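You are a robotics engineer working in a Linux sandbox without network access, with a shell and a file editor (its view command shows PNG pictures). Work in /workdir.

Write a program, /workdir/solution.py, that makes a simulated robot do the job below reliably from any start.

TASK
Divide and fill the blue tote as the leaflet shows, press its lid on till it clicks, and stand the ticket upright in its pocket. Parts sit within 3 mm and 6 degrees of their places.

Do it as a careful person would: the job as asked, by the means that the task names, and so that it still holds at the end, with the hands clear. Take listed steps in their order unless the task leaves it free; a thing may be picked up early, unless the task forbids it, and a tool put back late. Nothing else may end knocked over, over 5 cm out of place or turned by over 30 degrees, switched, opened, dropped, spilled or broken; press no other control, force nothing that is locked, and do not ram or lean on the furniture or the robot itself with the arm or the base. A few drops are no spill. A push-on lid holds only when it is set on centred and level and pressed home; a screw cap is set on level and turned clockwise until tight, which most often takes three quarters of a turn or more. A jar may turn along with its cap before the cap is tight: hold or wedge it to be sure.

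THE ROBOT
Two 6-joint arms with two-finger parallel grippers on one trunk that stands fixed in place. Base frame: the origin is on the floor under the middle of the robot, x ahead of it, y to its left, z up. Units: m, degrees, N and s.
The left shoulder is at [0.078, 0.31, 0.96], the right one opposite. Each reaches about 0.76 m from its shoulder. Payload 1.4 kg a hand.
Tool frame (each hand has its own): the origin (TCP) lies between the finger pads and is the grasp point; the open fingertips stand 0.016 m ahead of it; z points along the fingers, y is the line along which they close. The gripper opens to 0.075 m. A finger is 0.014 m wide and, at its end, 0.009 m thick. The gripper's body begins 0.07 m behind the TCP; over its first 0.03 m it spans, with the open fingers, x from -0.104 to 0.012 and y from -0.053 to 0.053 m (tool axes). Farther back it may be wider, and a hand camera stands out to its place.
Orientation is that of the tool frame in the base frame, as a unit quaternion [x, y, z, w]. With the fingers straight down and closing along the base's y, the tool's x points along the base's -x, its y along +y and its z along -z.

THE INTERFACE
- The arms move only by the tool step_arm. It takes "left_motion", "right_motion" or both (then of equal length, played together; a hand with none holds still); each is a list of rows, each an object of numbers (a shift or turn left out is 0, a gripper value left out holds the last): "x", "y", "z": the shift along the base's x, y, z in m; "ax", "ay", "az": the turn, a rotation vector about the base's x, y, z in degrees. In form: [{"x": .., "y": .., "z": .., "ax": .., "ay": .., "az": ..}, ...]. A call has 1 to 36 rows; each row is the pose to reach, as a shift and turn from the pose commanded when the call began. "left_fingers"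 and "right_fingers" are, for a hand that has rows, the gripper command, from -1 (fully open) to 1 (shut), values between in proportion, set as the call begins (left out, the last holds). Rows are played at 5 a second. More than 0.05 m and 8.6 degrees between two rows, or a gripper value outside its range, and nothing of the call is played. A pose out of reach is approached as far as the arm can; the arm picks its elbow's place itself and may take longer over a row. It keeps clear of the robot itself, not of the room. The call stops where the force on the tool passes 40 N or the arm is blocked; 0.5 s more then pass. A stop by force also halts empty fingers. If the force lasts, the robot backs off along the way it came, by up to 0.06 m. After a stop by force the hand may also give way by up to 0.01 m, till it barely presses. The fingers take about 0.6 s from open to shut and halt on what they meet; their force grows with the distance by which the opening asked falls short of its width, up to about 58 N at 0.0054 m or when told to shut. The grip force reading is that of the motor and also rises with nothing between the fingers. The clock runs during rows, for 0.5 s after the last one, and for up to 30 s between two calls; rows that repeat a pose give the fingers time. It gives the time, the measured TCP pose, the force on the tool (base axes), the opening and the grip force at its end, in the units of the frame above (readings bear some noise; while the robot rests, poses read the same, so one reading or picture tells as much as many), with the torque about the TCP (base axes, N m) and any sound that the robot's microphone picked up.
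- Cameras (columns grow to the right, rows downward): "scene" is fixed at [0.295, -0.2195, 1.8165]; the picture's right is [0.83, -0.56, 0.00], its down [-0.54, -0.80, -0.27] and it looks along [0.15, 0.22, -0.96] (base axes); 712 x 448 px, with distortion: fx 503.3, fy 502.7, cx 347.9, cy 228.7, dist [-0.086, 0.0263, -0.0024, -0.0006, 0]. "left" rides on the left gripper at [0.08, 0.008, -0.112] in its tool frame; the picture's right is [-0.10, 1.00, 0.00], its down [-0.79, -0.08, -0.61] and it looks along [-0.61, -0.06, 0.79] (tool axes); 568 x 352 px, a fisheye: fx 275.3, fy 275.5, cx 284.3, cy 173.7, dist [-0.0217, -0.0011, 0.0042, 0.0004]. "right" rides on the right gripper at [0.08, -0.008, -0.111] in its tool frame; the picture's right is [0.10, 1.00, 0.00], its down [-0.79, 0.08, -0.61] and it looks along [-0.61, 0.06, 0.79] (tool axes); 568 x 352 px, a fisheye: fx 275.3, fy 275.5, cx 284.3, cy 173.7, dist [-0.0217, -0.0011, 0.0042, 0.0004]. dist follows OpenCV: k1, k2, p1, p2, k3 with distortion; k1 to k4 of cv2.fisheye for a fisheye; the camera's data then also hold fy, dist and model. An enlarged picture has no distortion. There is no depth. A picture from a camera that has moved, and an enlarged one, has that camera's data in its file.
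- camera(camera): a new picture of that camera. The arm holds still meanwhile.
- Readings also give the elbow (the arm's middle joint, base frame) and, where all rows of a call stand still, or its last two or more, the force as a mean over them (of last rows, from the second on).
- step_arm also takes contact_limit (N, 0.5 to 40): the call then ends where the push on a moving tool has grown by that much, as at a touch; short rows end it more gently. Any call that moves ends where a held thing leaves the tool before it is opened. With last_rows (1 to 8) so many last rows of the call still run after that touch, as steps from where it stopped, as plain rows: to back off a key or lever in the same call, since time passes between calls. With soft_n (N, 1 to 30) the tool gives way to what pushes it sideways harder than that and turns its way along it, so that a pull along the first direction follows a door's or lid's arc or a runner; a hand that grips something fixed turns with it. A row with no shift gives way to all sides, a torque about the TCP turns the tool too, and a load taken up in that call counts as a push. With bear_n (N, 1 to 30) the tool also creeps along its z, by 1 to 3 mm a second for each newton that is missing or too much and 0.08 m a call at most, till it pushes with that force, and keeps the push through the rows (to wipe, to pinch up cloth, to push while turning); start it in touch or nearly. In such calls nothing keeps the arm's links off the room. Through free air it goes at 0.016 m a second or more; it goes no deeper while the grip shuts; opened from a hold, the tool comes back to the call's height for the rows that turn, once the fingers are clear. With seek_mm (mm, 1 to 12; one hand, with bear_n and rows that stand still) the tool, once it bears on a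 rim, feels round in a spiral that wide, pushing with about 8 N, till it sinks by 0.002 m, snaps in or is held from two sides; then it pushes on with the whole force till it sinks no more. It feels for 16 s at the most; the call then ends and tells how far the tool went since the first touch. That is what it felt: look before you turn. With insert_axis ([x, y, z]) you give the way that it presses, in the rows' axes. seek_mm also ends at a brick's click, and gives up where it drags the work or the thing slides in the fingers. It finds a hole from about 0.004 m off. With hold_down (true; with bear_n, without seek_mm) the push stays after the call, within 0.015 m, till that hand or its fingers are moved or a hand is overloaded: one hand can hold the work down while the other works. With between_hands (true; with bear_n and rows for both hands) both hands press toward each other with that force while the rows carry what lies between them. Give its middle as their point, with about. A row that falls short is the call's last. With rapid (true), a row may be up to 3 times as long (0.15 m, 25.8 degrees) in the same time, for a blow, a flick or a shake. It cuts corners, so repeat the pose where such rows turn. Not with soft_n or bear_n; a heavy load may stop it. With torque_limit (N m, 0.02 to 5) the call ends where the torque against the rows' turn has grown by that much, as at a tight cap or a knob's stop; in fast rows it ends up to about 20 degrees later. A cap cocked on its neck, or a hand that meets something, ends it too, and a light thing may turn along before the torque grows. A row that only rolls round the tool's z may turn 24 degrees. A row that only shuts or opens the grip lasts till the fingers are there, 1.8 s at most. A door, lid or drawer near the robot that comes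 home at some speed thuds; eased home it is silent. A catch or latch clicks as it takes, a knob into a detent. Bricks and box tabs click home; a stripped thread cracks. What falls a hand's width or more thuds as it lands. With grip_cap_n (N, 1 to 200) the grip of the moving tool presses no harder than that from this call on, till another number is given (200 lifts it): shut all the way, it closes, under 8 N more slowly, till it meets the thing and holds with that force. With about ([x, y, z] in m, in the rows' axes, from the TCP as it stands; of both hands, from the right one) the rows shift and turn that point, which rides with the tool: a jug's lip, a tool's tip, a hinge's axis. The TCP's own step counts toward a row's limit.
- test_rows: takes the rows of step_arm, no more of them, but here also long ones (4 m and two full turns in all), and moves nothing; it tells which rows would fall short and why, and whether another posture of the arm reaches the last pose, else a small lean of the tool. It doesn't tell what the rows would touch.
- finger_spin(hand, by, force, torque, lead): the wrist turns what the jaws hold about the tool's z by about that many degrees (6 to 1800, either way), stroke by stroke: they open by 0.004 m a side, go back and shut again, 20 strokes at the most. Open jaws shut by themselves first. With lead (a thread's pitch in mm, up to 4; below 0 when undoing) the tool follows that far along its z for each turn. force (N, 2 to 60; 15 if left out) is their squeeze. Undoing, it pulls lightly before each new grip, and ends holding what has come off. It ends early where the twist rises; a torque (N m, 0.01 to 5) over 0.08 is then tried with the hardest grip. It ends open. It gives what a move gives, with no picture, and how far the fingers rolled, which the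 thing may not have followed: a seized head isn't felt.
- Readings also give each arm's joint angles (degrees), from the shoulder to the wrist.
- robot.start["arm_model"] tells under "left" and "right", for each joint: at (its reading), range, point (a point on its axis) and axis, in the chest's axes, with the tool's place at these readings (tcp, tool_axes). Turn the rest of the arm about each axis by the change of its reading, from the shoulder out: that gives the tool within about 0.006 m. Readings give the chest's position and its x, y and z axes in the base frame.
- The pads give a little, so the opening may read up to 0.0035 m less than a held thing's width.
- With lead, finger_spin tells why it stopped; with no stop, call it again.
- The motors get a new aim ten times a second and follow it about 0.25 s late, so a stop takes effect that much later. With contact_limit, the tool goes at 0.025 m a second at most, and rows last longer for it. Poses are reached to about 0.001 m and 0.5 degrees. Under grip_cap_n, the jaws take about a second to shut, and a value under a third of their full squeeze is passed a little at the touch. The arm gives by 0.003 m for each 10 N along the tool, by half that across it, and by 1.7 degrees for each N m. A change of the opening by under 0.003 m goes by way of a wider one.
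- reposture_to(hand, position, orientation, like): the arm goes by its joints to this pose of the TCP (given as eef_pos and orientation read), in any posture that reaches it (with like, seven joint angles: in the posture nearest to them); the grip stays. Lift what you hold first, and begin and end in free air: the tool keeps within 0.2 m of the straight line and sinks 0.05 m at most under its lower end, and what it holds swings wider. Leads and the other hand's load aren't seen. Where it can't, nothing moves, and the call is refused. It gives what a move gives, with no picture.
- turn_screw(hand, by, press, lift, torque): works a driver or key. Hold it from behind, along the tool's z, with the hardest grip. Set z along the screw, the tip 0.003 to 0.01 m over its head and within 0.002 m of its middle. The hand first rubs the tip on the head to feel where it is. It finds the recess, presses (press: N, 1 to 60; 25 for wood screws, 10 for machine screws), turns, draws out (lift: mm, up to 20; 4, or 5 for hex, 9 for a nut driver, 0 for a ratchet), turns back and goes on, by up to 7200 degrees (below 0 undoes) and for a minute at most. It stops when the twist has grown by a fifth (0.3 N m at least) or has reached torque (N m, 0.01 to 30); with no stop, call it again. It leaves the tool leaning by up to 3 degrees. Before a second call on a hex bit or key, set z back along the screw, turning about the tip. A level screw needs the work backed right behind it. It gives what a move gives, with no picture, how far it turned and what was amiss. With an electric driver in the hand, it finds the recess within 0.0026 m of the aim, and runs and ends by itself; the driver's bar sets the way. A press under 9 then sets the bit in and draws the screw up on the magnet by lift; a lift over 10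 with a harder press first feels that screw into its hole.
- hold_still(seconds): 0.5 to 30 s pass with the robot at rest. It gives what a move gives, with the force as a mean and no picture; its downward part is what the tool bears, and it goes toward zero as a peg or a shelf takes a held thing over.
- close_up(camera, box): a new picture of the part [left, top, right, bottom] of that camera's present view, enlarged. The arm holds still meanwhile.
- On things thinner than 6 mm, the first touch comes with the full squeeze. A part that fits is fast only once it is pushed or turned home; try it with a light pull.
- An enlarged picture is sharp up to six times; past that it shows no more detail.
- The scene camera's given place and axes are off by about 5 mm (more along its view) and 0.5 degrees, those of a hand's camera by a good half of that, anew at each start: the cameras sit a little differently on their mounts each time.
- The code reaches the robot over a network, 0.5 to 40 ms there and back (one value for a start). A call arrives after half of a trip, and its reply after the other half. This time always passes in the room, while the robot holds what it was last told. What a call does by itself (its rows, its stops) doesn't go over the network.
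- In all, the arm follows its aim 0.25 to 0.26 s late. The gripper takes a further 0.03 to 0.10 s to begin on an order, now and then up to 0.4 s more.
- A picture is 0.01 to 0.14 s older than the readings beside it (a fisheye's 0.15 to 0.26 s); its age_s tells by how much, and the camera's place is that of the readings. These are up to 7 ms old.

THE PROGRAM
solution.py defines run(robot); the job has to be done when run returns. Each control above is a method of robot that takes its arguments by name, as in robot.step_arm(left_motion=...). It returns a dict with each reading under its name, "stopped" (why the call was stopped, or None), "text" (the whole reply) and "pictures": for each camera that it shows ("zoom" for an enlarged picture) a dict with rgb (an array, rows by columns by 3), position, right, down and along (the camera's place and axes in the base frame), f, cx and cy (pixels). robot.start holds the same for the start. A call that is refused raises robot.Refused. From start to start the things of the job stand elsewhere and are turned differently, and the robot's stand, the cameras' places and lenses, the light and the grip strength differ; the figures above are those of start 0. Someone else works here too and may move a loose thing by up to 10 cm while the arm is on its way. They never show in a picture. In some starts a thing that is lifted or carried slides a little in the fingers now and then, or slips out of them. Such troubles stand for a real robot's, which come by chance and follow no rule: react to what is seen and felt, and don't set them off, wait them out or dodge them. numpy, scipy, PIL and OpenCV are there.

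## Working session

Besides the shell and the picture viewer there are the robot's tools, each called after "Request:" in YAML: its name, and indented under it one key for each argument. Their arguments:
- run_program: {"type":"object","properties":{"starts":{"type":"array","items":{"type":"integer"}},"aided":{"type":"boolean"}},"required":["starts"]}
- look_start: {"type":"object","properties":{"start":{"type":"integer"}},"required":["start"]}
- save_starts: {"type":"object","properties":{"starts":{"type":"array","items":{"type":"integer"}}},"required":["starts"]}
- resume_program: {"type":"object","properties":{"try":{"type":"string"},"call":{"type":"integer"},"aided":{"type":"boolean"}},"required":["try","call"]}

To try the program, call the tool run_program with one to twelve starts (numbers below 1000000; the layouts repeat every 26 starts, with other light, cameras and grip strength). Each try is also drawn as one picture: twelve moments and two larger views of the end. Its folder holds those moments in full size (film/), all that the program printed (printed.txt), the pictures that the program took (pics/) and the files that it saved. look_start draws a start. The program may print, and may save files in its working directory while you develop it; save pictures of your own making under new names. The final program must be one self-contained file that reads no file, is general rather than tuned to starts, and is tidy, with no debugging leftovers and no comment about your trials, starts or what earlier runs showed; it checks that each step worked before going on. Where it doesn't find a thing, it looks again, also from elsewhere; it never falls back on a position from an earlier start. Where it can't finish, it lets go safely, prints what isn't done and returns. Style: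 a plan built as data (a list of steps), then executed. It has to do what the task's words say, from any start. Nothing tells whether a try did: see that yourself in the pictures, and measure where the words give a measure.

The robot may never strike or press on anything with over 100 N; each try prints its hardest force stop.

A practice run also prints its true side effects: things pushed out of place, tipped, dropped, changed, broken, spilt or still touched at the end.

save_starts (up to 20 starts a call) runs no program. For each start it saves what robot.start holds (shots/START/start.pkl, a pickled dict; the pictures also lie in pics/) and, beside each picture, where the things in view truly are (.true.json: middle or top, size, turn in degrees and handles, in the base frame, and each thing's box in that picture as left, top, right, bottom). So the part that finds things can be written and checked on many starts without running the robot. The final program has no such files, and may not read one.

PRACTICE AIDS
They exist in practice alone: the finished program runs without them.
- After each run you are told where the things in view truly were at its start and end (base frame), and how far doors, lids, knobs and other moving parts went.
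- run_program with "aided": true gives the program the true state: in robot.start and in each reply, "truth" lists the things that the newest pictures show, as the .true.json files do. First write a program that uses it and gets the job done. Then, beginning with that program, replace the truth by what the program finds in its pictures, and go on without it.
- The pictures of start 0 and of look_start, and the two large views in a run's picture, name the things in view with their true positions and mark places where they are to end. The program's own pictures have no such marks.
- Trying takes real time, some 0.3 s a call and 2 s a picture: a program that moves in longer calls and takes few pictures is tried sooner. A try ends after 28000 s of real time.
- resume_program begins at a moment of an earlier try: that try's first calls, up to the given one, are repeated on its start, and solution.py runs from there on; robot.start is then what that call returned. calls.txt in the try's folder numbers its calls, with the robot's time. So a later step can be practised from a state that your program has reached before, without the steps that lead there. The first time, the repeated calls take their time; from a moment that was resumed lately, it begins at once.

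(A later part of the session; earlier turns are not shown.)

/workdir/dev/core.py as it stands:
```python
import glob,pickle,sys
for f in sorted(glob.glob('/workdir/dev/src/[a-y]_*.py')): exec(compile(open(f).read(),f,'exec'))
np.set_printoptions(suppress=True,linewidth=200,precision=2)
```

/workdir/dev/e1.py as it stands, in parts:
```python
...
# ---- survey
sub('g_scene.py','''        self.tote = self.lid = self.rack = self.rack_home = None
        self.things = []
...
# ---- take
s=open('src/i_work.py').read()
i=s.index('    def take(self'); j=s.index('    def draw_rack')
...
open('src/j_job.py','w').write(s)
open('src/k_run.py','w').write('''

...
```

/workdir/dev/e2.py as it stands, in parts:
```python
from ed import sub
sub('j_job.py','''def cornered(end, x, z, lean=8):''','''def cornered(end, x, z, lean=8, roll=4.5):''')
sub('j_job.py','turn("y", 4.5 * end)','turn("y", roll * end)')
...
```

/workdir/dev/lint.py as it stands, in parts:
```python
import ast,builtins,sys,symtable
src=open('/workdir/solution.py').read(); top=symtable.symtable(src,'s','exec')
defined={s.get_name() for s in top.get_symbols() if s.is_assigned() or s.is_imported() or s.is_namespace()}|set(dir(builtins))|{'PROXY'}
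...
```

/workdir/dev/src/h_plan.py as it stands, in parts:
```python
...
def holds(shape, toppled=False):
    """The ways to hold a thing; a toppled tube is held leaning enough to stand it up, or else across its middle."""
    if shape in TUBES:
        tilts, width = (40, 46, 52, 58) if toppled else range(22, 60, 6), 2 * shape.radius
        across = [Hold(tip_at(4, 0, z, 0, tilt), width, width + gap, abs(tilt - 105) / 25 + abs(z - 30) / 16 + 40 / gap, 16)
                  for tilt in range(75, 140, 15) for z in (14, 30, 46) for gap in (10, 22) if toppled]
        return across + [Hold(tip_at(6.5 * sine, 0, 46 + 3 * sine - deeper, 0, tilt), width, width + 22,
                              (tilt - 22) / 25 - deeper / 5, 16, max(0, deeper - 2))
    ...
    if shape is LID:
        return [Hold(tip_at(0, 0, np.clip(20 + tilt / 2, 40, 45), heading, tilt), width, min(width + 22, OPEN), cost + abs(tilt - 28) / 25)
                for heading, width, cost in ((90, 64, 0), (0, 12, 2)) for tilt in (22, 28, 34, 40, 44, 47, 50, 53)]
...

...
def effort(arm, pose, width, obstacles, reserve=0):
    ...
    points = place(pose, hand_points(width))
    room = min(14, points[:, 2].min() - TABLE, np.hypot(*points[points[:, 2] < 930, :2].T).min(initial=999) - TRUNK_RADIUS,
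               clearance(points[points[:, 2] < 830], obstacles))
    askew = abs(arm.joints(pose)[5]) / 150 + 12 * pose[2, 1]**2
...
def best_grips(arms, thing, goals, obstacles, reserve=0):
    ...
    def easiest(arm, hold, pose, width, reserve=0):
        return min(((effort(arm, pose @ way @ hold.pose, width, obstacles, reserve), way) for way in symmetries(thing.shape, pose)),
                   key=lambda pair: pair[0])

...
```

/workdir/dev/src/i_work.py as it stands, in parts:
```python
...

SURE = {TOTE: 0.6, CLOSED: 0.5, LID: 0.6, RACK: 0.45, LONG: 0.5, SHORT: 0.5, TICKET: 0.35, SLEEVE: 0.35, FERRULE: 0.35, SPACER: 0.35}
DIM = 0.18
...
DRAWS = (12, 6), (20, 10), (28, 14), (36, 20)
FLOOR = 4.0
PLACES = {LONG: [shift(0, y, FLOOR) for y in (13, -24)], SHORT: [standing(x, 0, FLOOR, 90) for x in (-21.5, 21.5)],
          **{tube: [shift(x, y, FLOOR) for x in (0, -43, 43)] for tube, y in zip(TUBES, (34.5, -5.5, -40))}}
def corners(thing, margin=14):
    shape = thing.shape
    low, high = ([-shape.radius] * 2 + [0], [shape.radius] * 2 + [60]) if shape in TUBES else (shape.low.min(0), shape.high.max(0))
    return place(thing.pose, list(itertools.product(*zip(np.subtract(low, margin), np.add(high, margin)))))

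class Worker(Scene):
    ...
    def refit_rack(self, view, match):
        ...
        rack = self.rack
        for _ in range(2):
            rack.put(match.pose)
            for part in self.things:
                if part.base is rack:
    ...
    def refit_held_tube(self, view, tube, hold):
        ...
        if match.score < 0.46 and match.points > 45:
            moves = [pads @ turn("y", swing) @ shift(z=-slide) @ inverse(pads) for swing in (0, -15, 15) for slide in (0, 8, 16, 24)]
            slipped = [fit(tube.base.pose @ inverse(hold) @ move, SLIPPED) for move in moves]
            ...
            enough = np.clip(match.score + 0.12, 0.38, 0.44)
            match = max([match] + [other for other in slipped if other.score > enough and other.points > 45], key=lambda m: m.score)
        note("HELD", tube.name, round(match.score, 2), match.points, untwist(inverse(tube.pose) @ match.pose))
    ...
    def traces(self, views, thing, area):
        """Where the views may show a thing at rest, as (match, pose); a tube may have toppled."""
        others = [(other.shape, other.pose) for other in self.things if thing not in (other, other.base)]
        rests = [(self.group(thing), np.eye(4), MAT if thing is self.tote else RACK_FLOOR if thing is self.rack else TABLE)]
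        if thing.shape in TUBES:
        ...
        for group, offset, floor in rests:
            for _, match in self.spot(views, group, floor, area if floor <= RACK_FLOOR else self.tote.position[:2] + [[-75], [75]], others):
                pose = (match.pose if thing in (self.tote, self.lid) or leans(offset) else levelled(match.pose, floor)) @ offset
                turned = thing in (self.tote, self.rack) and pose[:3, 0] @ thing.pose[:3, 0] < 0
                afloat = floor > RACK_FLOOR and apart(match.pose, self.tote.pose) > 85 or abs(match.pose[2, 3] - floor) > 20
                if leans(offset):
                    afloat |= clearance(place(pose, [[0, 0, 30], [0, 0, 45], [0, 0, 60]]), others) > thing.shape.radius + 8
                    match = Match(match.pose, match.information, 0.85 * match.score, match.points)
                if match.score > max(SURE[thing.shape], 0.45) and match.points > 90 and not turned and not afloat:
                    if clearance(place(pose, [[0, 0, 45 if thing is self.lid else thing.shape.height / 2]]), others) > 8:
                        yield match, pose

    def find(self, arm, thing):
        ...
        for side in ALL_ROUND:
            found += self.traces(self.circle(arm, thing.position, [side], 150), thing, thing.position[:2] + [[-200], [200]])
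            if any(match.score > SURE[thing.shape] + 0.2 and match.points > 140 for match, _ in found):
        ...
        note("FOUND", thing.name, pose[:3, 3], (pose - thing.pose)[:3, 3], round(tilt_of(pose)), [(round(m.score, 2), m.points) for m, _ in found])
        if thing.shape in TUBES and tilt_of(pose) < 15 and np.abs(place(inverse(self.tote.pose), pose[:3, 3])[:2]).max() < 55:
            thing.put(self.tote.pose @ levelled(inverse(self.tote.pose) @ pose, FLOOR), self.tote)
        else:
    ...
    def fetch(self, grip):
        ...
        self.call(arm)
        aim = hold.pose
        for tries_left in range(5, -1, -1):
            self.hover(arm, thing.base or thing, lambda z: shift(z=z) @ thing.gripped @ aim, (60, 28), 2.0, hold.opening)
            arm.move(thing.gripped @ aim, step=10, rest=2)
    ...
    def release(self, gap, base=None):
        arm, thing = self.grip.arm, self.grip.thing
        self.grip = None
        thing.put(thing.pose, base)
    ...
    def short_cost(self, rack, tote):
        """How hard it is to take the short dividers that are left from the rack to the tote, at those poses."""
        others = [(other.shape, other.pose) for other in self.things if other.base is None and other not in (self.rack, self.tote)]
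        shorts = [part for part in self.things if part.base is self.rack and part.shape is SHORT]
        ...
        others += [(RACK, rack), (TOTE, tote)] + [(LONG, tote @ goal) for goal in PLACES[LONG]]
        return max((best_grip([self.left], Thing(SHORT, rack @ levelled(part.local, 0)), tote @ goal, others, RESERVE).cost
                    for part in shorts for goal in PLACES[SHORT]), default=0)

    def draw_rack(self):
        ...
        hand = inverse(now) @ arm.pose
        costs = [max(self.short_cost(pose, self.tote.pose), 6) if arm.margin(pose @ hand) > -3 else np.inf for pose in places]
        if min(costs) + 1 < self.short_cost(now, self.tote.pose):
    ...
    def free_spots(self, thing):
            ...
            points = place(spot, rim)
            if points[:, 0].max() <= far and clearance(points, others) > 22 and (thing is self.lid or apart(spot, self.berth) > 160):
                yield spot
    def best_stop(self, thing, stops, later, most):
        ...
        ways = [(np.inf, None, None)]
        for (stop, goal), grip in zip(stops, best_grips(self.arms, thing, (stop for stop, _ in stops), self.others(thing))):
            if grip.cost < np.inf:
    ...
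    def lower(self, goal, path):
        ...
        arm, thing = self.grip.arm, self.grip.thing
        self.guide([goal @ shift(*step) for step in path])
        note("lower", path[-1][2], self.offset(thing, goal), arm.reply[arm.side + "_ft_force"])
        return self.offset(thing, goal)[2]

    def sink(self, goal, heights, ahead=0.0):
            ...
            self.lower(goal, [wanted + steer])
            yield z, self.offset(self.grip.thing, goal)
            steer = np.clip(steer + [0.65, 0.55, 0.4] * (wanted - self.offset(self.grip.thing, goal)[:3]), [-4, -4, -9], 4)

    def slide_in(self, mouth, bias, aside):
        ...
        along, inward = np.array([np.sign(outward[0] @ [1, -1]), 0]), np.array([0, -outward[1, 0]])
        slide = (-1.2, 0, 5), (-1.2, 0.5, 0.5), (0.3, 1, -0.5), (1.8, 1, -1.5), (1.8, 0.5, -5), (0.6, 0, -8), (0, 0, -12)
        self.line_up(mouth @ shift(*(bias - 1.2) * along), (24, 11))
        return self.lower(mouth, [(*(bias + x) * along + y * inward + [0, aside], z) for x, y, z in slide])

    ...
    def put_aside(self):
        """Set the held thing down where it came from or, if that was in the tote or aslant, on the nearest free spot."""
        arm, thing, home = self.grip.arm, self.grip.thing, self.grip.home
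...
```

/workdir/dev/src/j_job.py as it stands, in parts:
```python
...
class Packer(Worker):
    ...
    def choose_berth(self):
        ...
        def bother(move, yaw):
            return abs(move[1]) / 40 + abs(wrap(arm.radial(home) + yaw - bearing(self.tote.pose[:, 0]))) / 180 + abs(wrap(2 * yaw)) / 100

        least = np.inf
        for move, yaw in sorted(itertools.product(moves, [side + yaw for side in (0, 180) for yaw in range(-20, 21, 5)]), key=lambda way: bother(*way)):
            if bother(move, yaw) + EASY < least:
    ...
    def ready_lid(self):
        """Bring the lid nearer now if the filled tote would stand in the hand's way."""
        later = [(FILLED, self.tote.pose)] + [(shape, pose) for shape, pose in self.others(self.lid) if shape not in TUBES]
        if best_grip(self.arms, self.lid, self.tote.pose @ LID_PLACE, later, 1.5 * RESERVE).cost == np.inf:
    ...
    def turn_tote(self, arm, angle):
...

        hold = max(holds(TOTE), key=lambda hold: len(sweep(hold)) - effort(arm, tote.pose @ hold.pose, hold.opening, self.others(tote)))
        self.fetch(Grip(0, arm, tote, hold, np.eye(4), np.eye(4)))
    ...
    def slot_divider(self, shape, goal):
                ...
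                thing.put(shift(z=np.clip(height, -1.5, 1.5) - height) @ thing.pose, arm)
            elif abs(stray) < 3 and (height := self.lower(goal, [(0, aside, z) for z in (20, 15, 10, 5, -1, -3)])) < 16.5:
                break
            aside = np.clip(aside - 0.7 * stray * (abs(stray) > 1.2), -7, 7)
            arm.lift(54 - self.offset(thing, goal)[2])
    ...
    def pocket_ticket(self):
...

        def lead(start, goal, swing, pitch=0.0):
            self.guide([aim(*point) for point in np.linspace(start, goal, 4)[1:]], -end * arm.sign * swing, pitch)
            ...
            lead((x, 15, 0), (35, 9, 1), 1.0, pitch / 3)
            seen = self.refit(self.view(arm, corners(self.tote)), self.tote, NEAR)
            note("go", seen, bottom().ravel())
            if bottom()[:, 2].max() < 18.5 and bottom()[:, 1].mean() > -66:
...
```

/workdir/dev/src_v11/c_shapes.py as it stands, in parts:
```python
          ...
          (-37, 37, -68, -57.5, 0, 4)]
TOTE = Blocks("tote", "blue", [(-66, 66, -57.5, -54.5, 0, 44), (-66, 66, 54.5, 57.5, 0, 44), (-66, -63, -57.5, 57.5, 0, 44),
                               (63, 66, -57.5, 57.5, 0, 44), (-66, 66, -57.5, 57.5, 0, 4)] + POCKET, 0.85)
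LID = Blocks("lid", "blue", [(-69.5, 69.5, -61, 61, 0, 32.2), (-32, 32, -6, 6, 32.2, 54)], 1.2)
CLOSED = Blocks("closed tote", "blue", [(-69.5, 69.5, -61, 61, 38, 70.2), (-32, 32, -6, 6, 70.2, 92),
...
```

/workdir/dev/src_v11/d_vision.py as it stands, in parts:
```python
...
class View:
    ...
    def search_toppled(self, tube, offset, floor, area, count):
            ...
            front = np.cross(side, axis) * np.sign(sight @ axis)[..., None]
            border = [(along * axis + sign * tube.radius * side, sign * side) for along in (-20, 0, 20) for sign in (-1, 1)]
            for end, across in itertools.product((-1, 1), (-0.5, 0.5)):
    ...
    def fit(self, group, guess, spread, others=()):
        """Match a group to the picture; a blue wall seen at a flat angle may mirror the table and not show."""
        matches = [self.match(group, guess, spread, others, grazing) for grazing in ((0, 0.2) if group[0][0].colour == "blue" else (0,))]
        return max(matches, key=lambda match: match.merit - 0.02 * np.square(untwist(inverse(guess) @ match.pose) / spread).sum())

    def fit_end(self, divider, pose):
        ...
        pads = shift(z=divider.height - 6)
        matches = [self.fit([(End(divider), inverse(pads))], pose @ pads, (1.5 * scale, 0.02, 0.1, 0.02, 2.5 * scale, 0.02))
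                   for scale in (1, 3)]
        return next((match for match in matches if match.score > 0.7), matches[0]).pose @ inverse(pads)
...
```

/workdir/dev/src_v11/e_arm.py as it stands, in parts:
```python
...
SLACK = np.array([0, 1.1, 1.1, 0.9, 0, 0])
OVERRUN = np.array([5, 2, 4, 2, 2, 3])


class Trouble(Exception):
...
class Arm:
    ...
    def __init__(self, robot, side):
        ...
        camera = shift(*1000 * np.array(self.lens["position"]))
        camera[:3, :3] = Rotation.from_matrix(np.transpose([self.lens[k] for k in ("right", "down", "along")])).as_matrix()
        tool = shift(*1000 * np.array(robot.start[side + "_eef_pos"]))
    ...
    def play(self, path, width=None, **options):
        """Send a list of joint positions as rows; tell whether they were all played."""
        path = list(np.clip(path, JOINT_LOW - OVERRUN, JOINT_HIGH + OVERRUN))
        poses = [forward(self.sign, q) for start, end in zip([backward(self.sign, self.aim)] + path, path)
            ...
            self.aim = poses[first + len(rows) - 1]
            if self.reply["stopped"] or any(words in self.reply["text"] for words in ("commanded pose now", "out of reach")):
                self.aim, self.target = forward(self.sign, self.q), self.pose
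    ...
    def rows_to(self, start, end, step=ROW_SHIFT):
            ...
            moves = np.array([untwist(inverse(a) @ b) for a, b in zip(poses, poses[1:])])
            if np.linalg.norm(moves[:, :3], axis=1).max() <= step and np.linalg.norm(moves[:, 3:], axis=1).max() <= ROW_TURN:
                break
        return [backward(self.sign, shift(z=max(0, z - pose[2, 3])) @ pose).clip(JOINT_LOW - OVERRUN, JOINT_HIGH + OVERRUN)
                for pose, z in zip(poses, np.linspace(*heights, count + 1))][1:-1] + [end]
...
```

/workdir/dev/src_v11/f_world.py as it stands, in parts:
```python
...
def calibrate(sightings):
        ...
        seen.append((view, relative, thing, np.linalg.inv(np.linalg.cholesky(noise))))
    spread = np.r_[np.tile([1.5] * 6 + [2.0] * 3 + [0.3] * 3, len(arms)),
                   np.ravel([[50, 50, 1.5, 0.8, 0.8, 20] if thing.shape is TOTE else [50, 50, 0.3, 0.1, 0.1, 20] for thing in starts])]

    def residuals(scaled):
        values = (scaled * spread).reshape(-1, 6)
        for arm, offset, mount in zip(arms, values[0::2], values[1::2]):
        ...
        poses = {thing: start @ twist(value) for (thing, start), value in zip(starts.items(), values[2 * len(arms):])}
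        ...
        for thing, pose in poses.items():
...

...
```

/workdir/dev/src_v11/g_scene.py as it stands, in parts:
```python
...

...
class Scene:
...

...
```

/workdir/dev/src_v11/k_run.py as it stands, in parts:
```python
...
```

```bash
cd /workdir/dev; cp -r src src_v12; cat > e3.py <<'EOF'
from ed import sub
def br(file, before, after, indent):
    """break a line between two pieces"""
    sub(file, before + " " + after, before + "\n" + " " * indent + after)

sub('c_shapes.py','''TOTE = Blocks("tote", "blue", [(-66, 66, -57.5, -54.5, 0, 44), (-66, 66, 54.5, 57.5, 0, 44), (-66, -63, -57.5, 57.5, 0, 44),
                               (63, 66, -57.5, 57.5, 0, 44), (-66, 66, -57.5, 57.5, 0, 4)] + POCKET, 0.85)''',
'''TOTE = Blocks("tote", "blue", [(-66, 66, -57.5, -54.5, 0, 44), (-66, 66, 54.5, 57.5, 0, 44),
                               (-66, -63, -57.5, 57.5, 0, 44), (63, 66, -57.5, 57.5, 0, 44),
                               (-66, 66, -57.5, 57.5, 0, 4)] + POCKET, 0.85)''')
br('d_vision.py','sign * side)','for along in (-20, 0, 20)',22)
sub('d_vision.py','''        matches = [self.fit([(End(divider), inverse(pads))], pose @ pads, (1.5 * scale, 0.02, 0.1, 0.02, 2.5 * scale, 0.02))
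                   for scale in (1, 3)]''','''        spreads = [(1.5 * scale, 0.02, 0.1, 0.02, 2.5 * scale, 0.02) for scale in (1, 3)]
        matches = [self.fit([(End(divider), inverse(pads))], pose @ pads, spread) for spread in spreads]''')
sub('d_vision.py','''        matches = [self.match(group, guess, spread, others, grazing) for grazing in ((0, 0.2) if group[0][0].colour == "blue" else (0,))]
        return max(matches, key=lambda match: match.merit - 0.02 * np.square(untwist(inverse(guess) @ match.pose) / spread).sum())''',
'''        def likelihood(match):
            return match.merit - 0.02 * np.square(untwist(inverse(guess) @ match.pose) / spread).sum()

        grazings = (0, 0.2) if group[0][0].colour == "blue" else (0,)
        return max((self.match(group, guess, spread, others, grazing) for grazing in grazings), key=likelihood)''')
sub('e_arm.py','''        camera[:3, :3] = Rotation.from_matrix(np.transpose([self.lens[k] for k in ("right", "down", "along")])).as_matrix()''',
'''        axes = np.transpose([self.lens[axis] for axis in ("right", "down", "along")])
        camera[:3, :3] = Rotation.from_matrix(axes).as_matrix()''')
sub('e_arm.py','''            if self.reply["stopped"] or any(words in self.reply["text"] for words in ("commanded pose now", "out of reach")):''',
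'''            fell_short = any(words in self.reply["text"] for words in ("commanded pose now", "out of reach"))
            if self.reply["stopped"] or fell_short:''')
sub('e_arm.py','''            if np.linalg.norm(moves[:, :3], axis=1).max() <= step and np.linalg.norm(moves[:, 3:], axis=1).max() <= ROW_TURN:
                break
        return [backward(self.sign, shift(z=max(0, z - pose[2, 3])) @ pose).clip(JOINT_LOW - OVERRUN, JOINT_HIGH + OVERRUN)''',
'''            if (np.linalg.norm(moves.reshape(-1, 2, 3), axis=2) <= (step, ROW_TURN)).all():
                break
        return [backward(self.sign, shift(z=max(0, z - pose[2, 3])) @ pose).clip(*AIM_RANGE)''')
sub('e_arm.py','''OVERRUN = np.array([5, 2, 4, 2, 2, 3])
''','''OVERRUN = np.array([5, 2, 4, 2, 2, 3])
AIM_RANGE = JOINT_LOW - OVERRUN, JOINT_HIGH + OVERRUN
''')
sub('e_arm.py','np.clip(path, JOINT_LOW - OVERRUN, JOINT_HIGH + OVERRUN)','np.clip(path, *AIM_RANGE)')
sub('e_arm.py','''        for _ in range(2):
            with contextlib.suppress(Trouble):
                return self.play([backward(self.sign, self.aim)] * (3 if force == FULL_FORCE else 7), width, grip_cap_n=force)''',
'''        rows = 3 if force == FULL_FORCE else 7
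        for _ in range(2):
            with contextlib.suppress(Trouble):
                return self.play([backward(self.sign, self.aim)] * rows, width, grip_cap_n=force)''')
sub('f_world.py','''    spread = np.r_[np.tile([1.5] * 6 + [2.0] * 3 + [0.3] * 3, len(arms)),
                   np.ravel([[50, 50, 1.5, 0.8, 0.8, 20] if thing.shape is TOTE else [50, 50, 0.3, 0.1, 0.1, 20] for thing in starts])]''',
'''    on_mat, on_table = [50, 50, 1.5, 0.8, 0.8, 20], [50, 50, 0.3, 0.1, 0.1, 20]
    spread = np.r_[np.tile([1.5] * 6 + [2.0] * 3 + [0.3] * 3, len(arms)),
                   np.ravel([on_mat if thing.shape is TOTE else on_table for thing in starts])]''')
br('f_world.py','@ view.eye @ relative)','for view, relative, thing, weight in seen]',18)
sub('f_world.py','''    def residuals(scaled):
''','''    def adopt(scaled):
        """Give the arms and things these values, and return the weighted errors that are left."""
''')
sub('f_world.py','''    errors = residuals(least_squares(residuals, np.zeros(len(spread)), max_nfev=15).x)
    note("chi", np.linalg.norm(errors[:6 * len(seen)].reshape(-1, 6), axis=1), [arm.offset for arm in arms])
''','''    adopt(least_squares(adopt, np.zeros(len(spread)), max_nfev=15).x)
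''')
sub('g_scene.py','each given as a swing, a tilt and a distance; more slanted if it is far.','each a swing, a tilt and a distance; more slanted if it is far.')
br('g_scene.py','swing, tilt + more)','for more in range(0, 40, 5)]',21)
sub('g_scene.py','np.hypot(*(pose[:3, 3] - arm_base(arm.sign))[:2]) > 170','apart(pose, shift(*arm_base(arm.sign))) > 170')
br('g_scene.py','else match.flipped())','for view, match in found.items() if abs',20)
br('g_scene.py','match.merit > 0.3','and clearance([match',17)
br('h_plan.py','width, width + gap,','abs(tilt - 105)',23)
br('h_plan.py','min(width + 22, OPEN),','cost + abs',21)
sub('h_plan.py','''    room = min(14, points[:, 2].min() - TABLE, np.hypot(*points[points[:, 2] < 930, :2].T).min(initial=999) - TRUNK_RADIUS,
               clearance(points[points[:, 2] < 830], obstacles))''','''    trunk = np.hypot(*points[points[:, 2] < 930, :2].T).min(initial=999) - TRUNK_RADIUS
    room = min(14, points[:, 2].min() - TABLE, trunk, clearance(points[points[:, 2] < 830], obstacles))''')
br('h_plan.py','obstacles, reserve), way)','for way in symmetries(thing.shape, pose)),',20)
sub('h_plan.py','''for way in symmetries(thing.shape, pose)),
                   key=lambda pair: pair[0])''','''for way in symmetries(thing.shape, pose)), key=lambda pair: pair[0])''')
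br('i_work.py','SHORT: 0.5,','TICKET: 0.35',8)
sub('i_work.py','''    low, high = ([-shape.radius] * 2 + [0], [shape.radius] * 2 + [60]) if shape in TUBES else (shape.low.min(0), shape.high.max(0))
''','''    if shape in TUBES:
        low, high = (-shape.radius, -shape.radius, 0), (shape.radius, shape.radius, shape.height)
    else:
        low, high = shape.low.min(0), shape.high.max(0)
''')
br('i_work.py','@ inverse(pads)','for swing in (0, -15, 15)',21)
sub('i_work.py','''            match = max([match] + [other for other in slipped if other.score > enough and other.points > 45], key=lambda m: m.score)''',
'''            better = [other for other in slipped if other.score > enough and other.points > 45]
            match = max([match] + better, key=lambda other: other.score)''')
sub('i_work.py','''        rests = [(self.group(thing), np.eye(4), MAT if thing is self.tote else RACK_FLOOR if thing is self.rack else TABLE)]''',
'''        rests = [(self.group(thing), np.eye(4), {self.tote: MAT, self.rack: RACK_FLOOR}.get(thing, TABLE))]''')
sub('i_work.py','''            for _, match in self.spot(views, group, floor, area if floor <= RACK_FLOOR else self.tote.position[:2] + [[-75], [75]], others):
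                pose = (match.pose if thing in (self.tote, self.lid) or leans(offset) else levelled(match.pose, floor)) @ offset
''','''            on_tote = floor > RACK_FLOOR
            within = self.tote.position[:2] + [[-75], [75]] if on_tote else area
            for _, match in self.spot(views, group, floor, within, others):
                as_seen = thing in (self.tote, self.lid) or leans(offset)
                pose = (match.pose if as_seen else levelled(match.pose, floor)) @ offset
''')
sub('i_work.py','afloat = floor > RACK_FLOOR and apart','afloat = on_tote and apart')
sub('i_work.py','''                    afloat |= clearance(place(pose, [[0, 0, 30], [0, 0, 45], [0, 0, 60]]), others) > thing.shape.radius + 8''',
'''                    upper_half = place(pose, [[0, 0, z] for z in (30, 45, 60)])
                    afloat |= clearance(upper_half, others) > thing.shape.radius + 8''')
sub('i_work.py','''                if match.score > max(SURE[thing.shape], 0.45) and match.points > 90 and not turned and not afloat:
                    if clearance(place(pose, [[0, 0, 45 if thing is self.lid else thing.shape.height / 2]]), others) > 8:
                        yield match, pose''','''                middle = place(pose, [[0, 0, 45 if thing is self.lid else thing.shape.height / 2]])
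                plain = match.score > max(SURE[thing.shape], 0.45) and match.points > 90
                if plain and not turned and not afloat and clearance(middle, others) > 8:
                    yield match, pose''')
sub('i_work.py','''            found += self.traces(self.circle(arm, thing.position, [side], 150), thing, thing.position[:2] + [[-200], [200]])''',
'''            views = self.circle(arm, thing.position, [side], 150)
            found += self.traces(views, thing, thing.position[:2] + [[-200], [200]])''')
sub('i_work.py','''        if thing.shape in TUBES and tilt_of(pose) < 15 and np.abs(place(inverse(self.tote.pose), pose[:3, 3])[:2]).max() < 55:
            thing.put(self.tote.pose @ levelled(inverse(self.tote.pose) @ pose, FLOOR), self.tote)''',
'''        in_tote = inverse(self.tote.pose) @ pose
        if thing.shape in TUBES and tilt_of(pose) < 15 and np.abs(in_tote[:2, 3]).max() < 55:
            thing.put(self.tote.pose @ levelled(in_tote, FLOOR), self.tote)''')
sub('i_work.py','''        aim = hold.pose
''','''        stand, aim = thing.base or thing, hold.pose
''')
sub('i_work.py','self.hover(arm, thing.base or thing, lambda','self.hover(arm, stand, lambda')
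br('i_work.py','for other in self.things','if other.base is None and other not in (self.rack, self.tote)]',18)
sub('i_work.py','''        return max((best_grip([self.left], Thing(SHORT, rack @ levelled(part.local, 0)), tote @ goal, others, RESERVE).cost
                    for part in shorts for goal in PLACES[SHORT]), default=0)''','''        moved = [Thing(SHORT, rack @ levelled(part.local, 0)) for part in shorts]
        return max((best_grip([self.left], short, tote @ goal, others, RESERVE).cost
                    for short in moved for goal in PLACES[SHORT]), default=0)''')
br('i_work.py','> -3 else np.inf','for pose in places]',17)
sub('i_work.py','''            if points[:, 0].max() <= far and clearance(points, others) > 22 and (thing is self.lid or apart(spot, self.berth) > 160):''',
'''            out_of_the_way = thing is self.lid or apart(spot, self.berth) > 160
            if out_of_the_way and points[:, 0].max() <= far and clearance(points, others) > 22:''')
sub('i_work.py','''        for (stop, goal), grip in zip(stops, best_grips(self.arms, thing, (stop for stop, _ in stops), self.others(thing))):''',
'''        grips = best_grips(self.arms, thing, (stop for stop, _ in stops), self.others(thing))
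        for (stop, goal), grip in zip(stops, grips):''')
sub('i_work.py','''        arm, thing = self.grip.arm, self.grip.thing
        self.hover(arm, self.tote, lambda z: self.tote.pose @ shift(z=z) @ goal @ inverse(thing.local), heights, tolerance)''',
'''        def over(height):
            return self.tote.pose @ shift(z=height) @ goal @ inverse(self.grip.thing.local)

        self.hover(self.grip.arm, self.tote, over, heights, tolerance)''')
sub('i_work.py','''            yield z, self.offset(self.grip.thing, goal)
            steer = np.clip(steer + [0.65, 0.55, 0.4] * (wanted - self.offset(self.grip.thing, goal)[:3]), [-4, -4, -9], 4)''',
'''            yield z, self.offset(self.grip.thing, goal)
            stray = self.offset(self.grip.thing, goal)[:3] - wanted
            steer = np.clip(steer - [0.65, 0.55, 0.4] * stray, [-4, -4, -9], 4)''')
sub('i_work.py','''        slide = (-1.2, 0, 5), (-1.2, 0.5, 0.5), (0.3, 1, -0.5), (1.8, 1, -1.5), (1.8, 0.5, -5), (0.6, 0, -8), (0, 0, -12)
''','')
sub('i_work.py','for x, y, z in slide])','for x, y, z in SLIDE])')
sub('i_work.py','''FLOOR = 4.0
''','''SLIDE = (-1.2, 0, 5), (-1.2, 0.5, 0.5), (0.3, 1, -0.5), (1.8, 1, -1.5), (1.8, 0.5, -5), (0.6, 0, -8), (0, 0, -12)
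FLOOR = 4.0
''')
sub('i_work.py','Set the held thing down where it came from or, if that was in the tote or aslant, on the nearest free spot.','Set the held thing down where it came from or, if that was in the tote or aslant, on a free spot.')
sub('j_job.py','''            return abs(move[1]) / 40 + abs(wrap(arm.radial(home) + yaw - bearing(self.tote.pose[:, 0]))) / 180 + abs(wrap(2 * yaw)) / 100
''','''            turning = wrap(arm.radial(home) + yaw - bearing(self.tote.pose[:, 0]))
            return abs(move[1]) / 40 + abs(turning) / 180 + abs(wrap(2 * yaw)) / 100
''')
sub('j_job.py','''        least = np.inf
        for move, yaw in sorted(itertools.product(moves, [side + yaw for side in (0, 180) for yaw in range(-20, 21, 5)]), key=lambda way: bother(*way)):''',
'''        least, yaws = np.inf, [side + yaw for side in (0, 180) for yaw in range(-20, 21, 5)]
        for move, yaw in sorted(itertools.product(moves, yaws), key=lambda way: bother(*way)):''')
sub('j_job.py','''        later = [(FILLED, self.tote.pose)] + [(shape, pose) for shape, pose in self.others(self.lid) if shape not in TUBES]''',
'''        later = [(FILLED, self.tote.pose)] + [body for body in self.others(self.lid) if body[0] not in TUBES]''')
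sub('j_job.py','''        hold = max(holds(TOTE), key=lambda hold: len(sweep(hold)) - effort(arm, tote.pose @ hold.pose, hold.opening, self.others(tote)))''',
'''        def worth(hold):
            return len(sweep(hold)) - effort(arm, tote.pose @ hold.pose, hold.opening, self.others(tote))

        hold = max(holds(TOTE), key=worth)''')
sub('j_job.py','''            elif abs(stray) < 3 and (height := self.lower(goal, [(0, aside, z) for z in (20, 15, 10, 5, -1, -3)])) < 16.5:
                break
''','''            elif abs(stray) < 3:
                height = self.lower(goal, [(0, aside, z) for z in (20, 15, 10, 5, -1, -3)])
                if height < 16.5:
                    break
''')
sub('j_job.py','''            seen = self.refit(self.view(arm, corners(self.tote)), self.tote, NEAR)
            note("go", seen, bottom().ravel())''','''            self.refit(self.view(arm, corners(self.tote)), self.tote, NEAR)
            note("go", True, bottom().ravel())''')
br('k_run.py','Packer.slot_divider, shape, goal)','for shape in (LONG, SHORT)',6)
br('k_run.py','Packer.stand_tube, shape, goal)','for shape in TUBES',6)
sub('k_run.py','''    print("Not done: " + "; ".join(undone) if undone else "The tote is filled and shut, and the ticket stands in its pocket.")''',
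'''    if undone:
        print("Not done: " + "; ".join(undone))
    else:
        print("The tote is filled and shut, and the ticket stands in its pocket.")''')
EOF
python3 e3.py; cat > final.py <<'EOF'
import glob,re,ast
text=''.join(open(p).read() for p in sorted(glob.glob('/workdir/dev/src/[a-y]_*.py')))
text=''.join(l for l in text.splitlines(True) if not re.match(r'\s*note\(',l))
text=re.sub(r'\n{4,}','\n\n\n',text).rstrip()+'\n'
ast.parse(text); assert 'note(' not in text
open('/workdir/solution.py','w').write(text); print(text.count('\n'),'lines; longest',max(map(len,text.split('\n'))))
EOF
python3 final.py; python3 lint.py; grep -n '.\{121,\}' ../solution.py | cut -c1-170
```

```text
1742 lines; longest 129
unused local eye in outline
unused local grazing in outline
unused local grazing in outline
unused local grazing in outline
unused local width in hand_pieces
unused local tip in hand_pieces
unused local side in hand_pieces
unused local weights in hand_points
unused local total in search
unused local point in search_toppled
unused local outward in search_toppled
unused local pixels in belies
unused local normal in belies
unused local depth in belies
unused local pose in fit_end
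unused local slack in lift
unused local on_mat in calibrate
unused local on_table in calibrate
unused local thing in others
unused local swing in circle
unused local tilt in circle
unused local distance in circle
unused local votes in confirm
unused local lead in agreeing
unused local cosines in agreeing
unused local views in note_tubes
unused local bodies in note_tubes
unused local width in holds
unused local middle in holds
unused local depth in holds
unused local flips in symmetries
unused local pads in refit_held_tube
unused local enough in refit_held_tube
unused local goal in relay
unused local swing in guide
unused local pitch in guide
unused local thing in guide
unused local arm in lower
unused local aside in slide_in
unused local inward in slide_in
unused globals ['run']
312:        return np.interp((np.minimum(red, green) - blue) / scale, (0, 0.15, 0.3, 0.45), (0, 0.35, 0.35, 1)).astype(np.float32)
414:                    total += evidence[shape.colour, round(bearing(normal) / 22.5) % 16][row:row + rows, column:column + columns]
806:        sway = np.transpose([untwist(inverse(match.pose) @ view.arm.eye_at(view.q + step) @ relative) for step in np.diag(play)])
875:        for arm, (x, z, tilt, near, far) in itertools.product(self.arms, ((240, 1125, 2, 230, 520), (270, 1190, 22, 430, 800))):
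931:        votes = [view.fit(group, match.pose, CLOSE, others).score - view.fit(group, match.flipped().pose, CLOSE, others).score
1028:    ways = [turn("z", angle) for angle in range(0, 360, 15 if shape in TUBES else 180 if shape in (LONG, LID, TICKET) else 360)]
1323:        about = np.array([other.position for other in self.things if other.base is None] + [self.berth[:3, 3] + [90, -250, 0]])
1336:        """Of (stop, goal) pairs, the first from which a thing easily goes on, or the best of `most`, as (cost, grip, stop)."""
1355:            stops = [(spot @ turn("z", yaw) @ thing.shape.leaning(90), spot) for spot in spots[::3] for yaw in range(0, 180, 30)]
1668:            self.hover(arm, self.tote, lambda z: self.tote.pose @ aim(22, 30 + z) @ inverse(ticket.local), (50, 0), 1.5, rise=55)
```

```bash
cd /workdir/dev; cat > e3.py <<'EOF'
from ed import sub
def br(file, before, after, indent):
    sub(file, before + " " + after, before + "\n" + " " * indent + after)
sub('d_vision.py','''        return np.interp((np.minimum(red, green) - blue) / scale, (0, 0.15, 0.3, 0.45), (0, 0.35, 0.35, 1)).astype(np.float32)''',
'''        yellow = (np.minimum(red, green) - blue) / scale
        return 0.35 * ramp(yellow, 0, 0.15) + 0.65 * ramp(yellow, 0.3, 0.45)''')
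sub('d_vision.py','''                    total += evidence[shape.colour, round(bearing(normal) / 22.5) % 16][row:row + rows, column:column + columns]''',
'''                    facing = evidence[shape.colour, round(bearing(normal) / 22.5) % 16]
                    total += facing[row:row + rows, column:column + columns]''')
br('f_world.py','view.q + step) @ relative)','for step in np.diag(play)])',29)
sub('g_scene.py','''        for arm, (x, z, tilt, near, far) in itertools.product(self.arms, ((240, 1125, 2, 230, 520), (270, 1190, 22, 430, 800))):''',
'''        for arm, (x, z, tilt, near, far) in itertools.product(self.arms, LOOKOUTS):''')
sub('g_scene.py','''ALL_ROUND = ''','''LOOKOUTS = (240, 1125, 2, 230, 520), (270, 1190, 22, 430, 800)
ALL_ROUND = ''')
sub('g_scene.py','''        votes = [view.fit(group, match.pose, CLOSE, others).score - view.fit(group, match.flipped().pose, CLOSE, others).score
                 for view, match in best]
''','''        votes = [sign * view.fit(group, way.pose, CLOSE, others).score
                 for view, match in best for sign, way in ((1, match), (-1, match.flipped()))]
''')
sub('g_scene.py','np.array(votes) * 100','np.reshape(votes, (-1, 2)).sum(1) * 100')
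sub('h_plan.py','''    ways = [turn("z", angle) for angle in range(0, 360, 15 if shape in TUBES else 180 if shape in (LONG, LID, TICKET) else 360)]''',
'''    step = 15 if shape in TUBES else 180 if shape in (LONG, LID, TICKET) else 360
    ways = [turn("z", angle) for angle in range(0, 360, step)]''')
br('i_work.py','if other.base is None]','+ [self.berth[:3, 3] + [90, -250, 0]])',25)
sub('i_work.py','''Of (stop, goal) pairs, the first from which a thing easily goes on, or the best of `most`, as (cost, grip, stop).''','''Cost, grip and stop of the first (stop, goal) pair that a thing easily goes by, or of the best of `most`.''')
br('i_work.py','thing.shape.leaning(90), spot)','for spot in spots[::3]',21)
sub('i_work.py','''        arm, thing = self.grip.arm, self.grip.thing
        self.guide([goal @ shift(*step) for step in path])
        note("lower", path[-1][2], self.offset(thing, goal), arm.reply[arm.side + "_ft_force"])
        return self.offset(thing, goal)[2]''','''        self.guide([goal @ shift(*step) for step in path])
        note("lower", path[-1][2], self.offset(self.grip.thing, goal), self.grip.arm.reply[self.grip.arm.side + "_ft_force"])
        return self.offset(self.grip.thing, goal)[2]''')
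sub('j_job.py','''        def lead(start''','''        def over(height):
            return self.tote.pose @ aim(22, 30 + height) @ inverse(ticket.local)

        def lead(start''')
sub('j_job.py','lambda z: self.tote.pose @ aim(22, 30 + z) @ inverse(ticket.local), (50, 0)','over, (50, 0)')
EOF
python3 e3.py; python3 final.py; python3 lint.py | grep -v "unused local"; python3 - <<'EOF'
import numpy as np
import sys; sys.path.insert(0,'/workdir')
import solution as S
print(S.likeness('yellow',np.float32([[200,180,40],[100,90,70]])), S.likeness('yellow',np.float32([[200,180,40]])).dtype)
EOF
rm -rf ../__pycache__; sh build.sh xa.py
```

```text
1751 lines; longest 120
unused globals ['run']
[1.   0.35] float32
1831 solution.py
```

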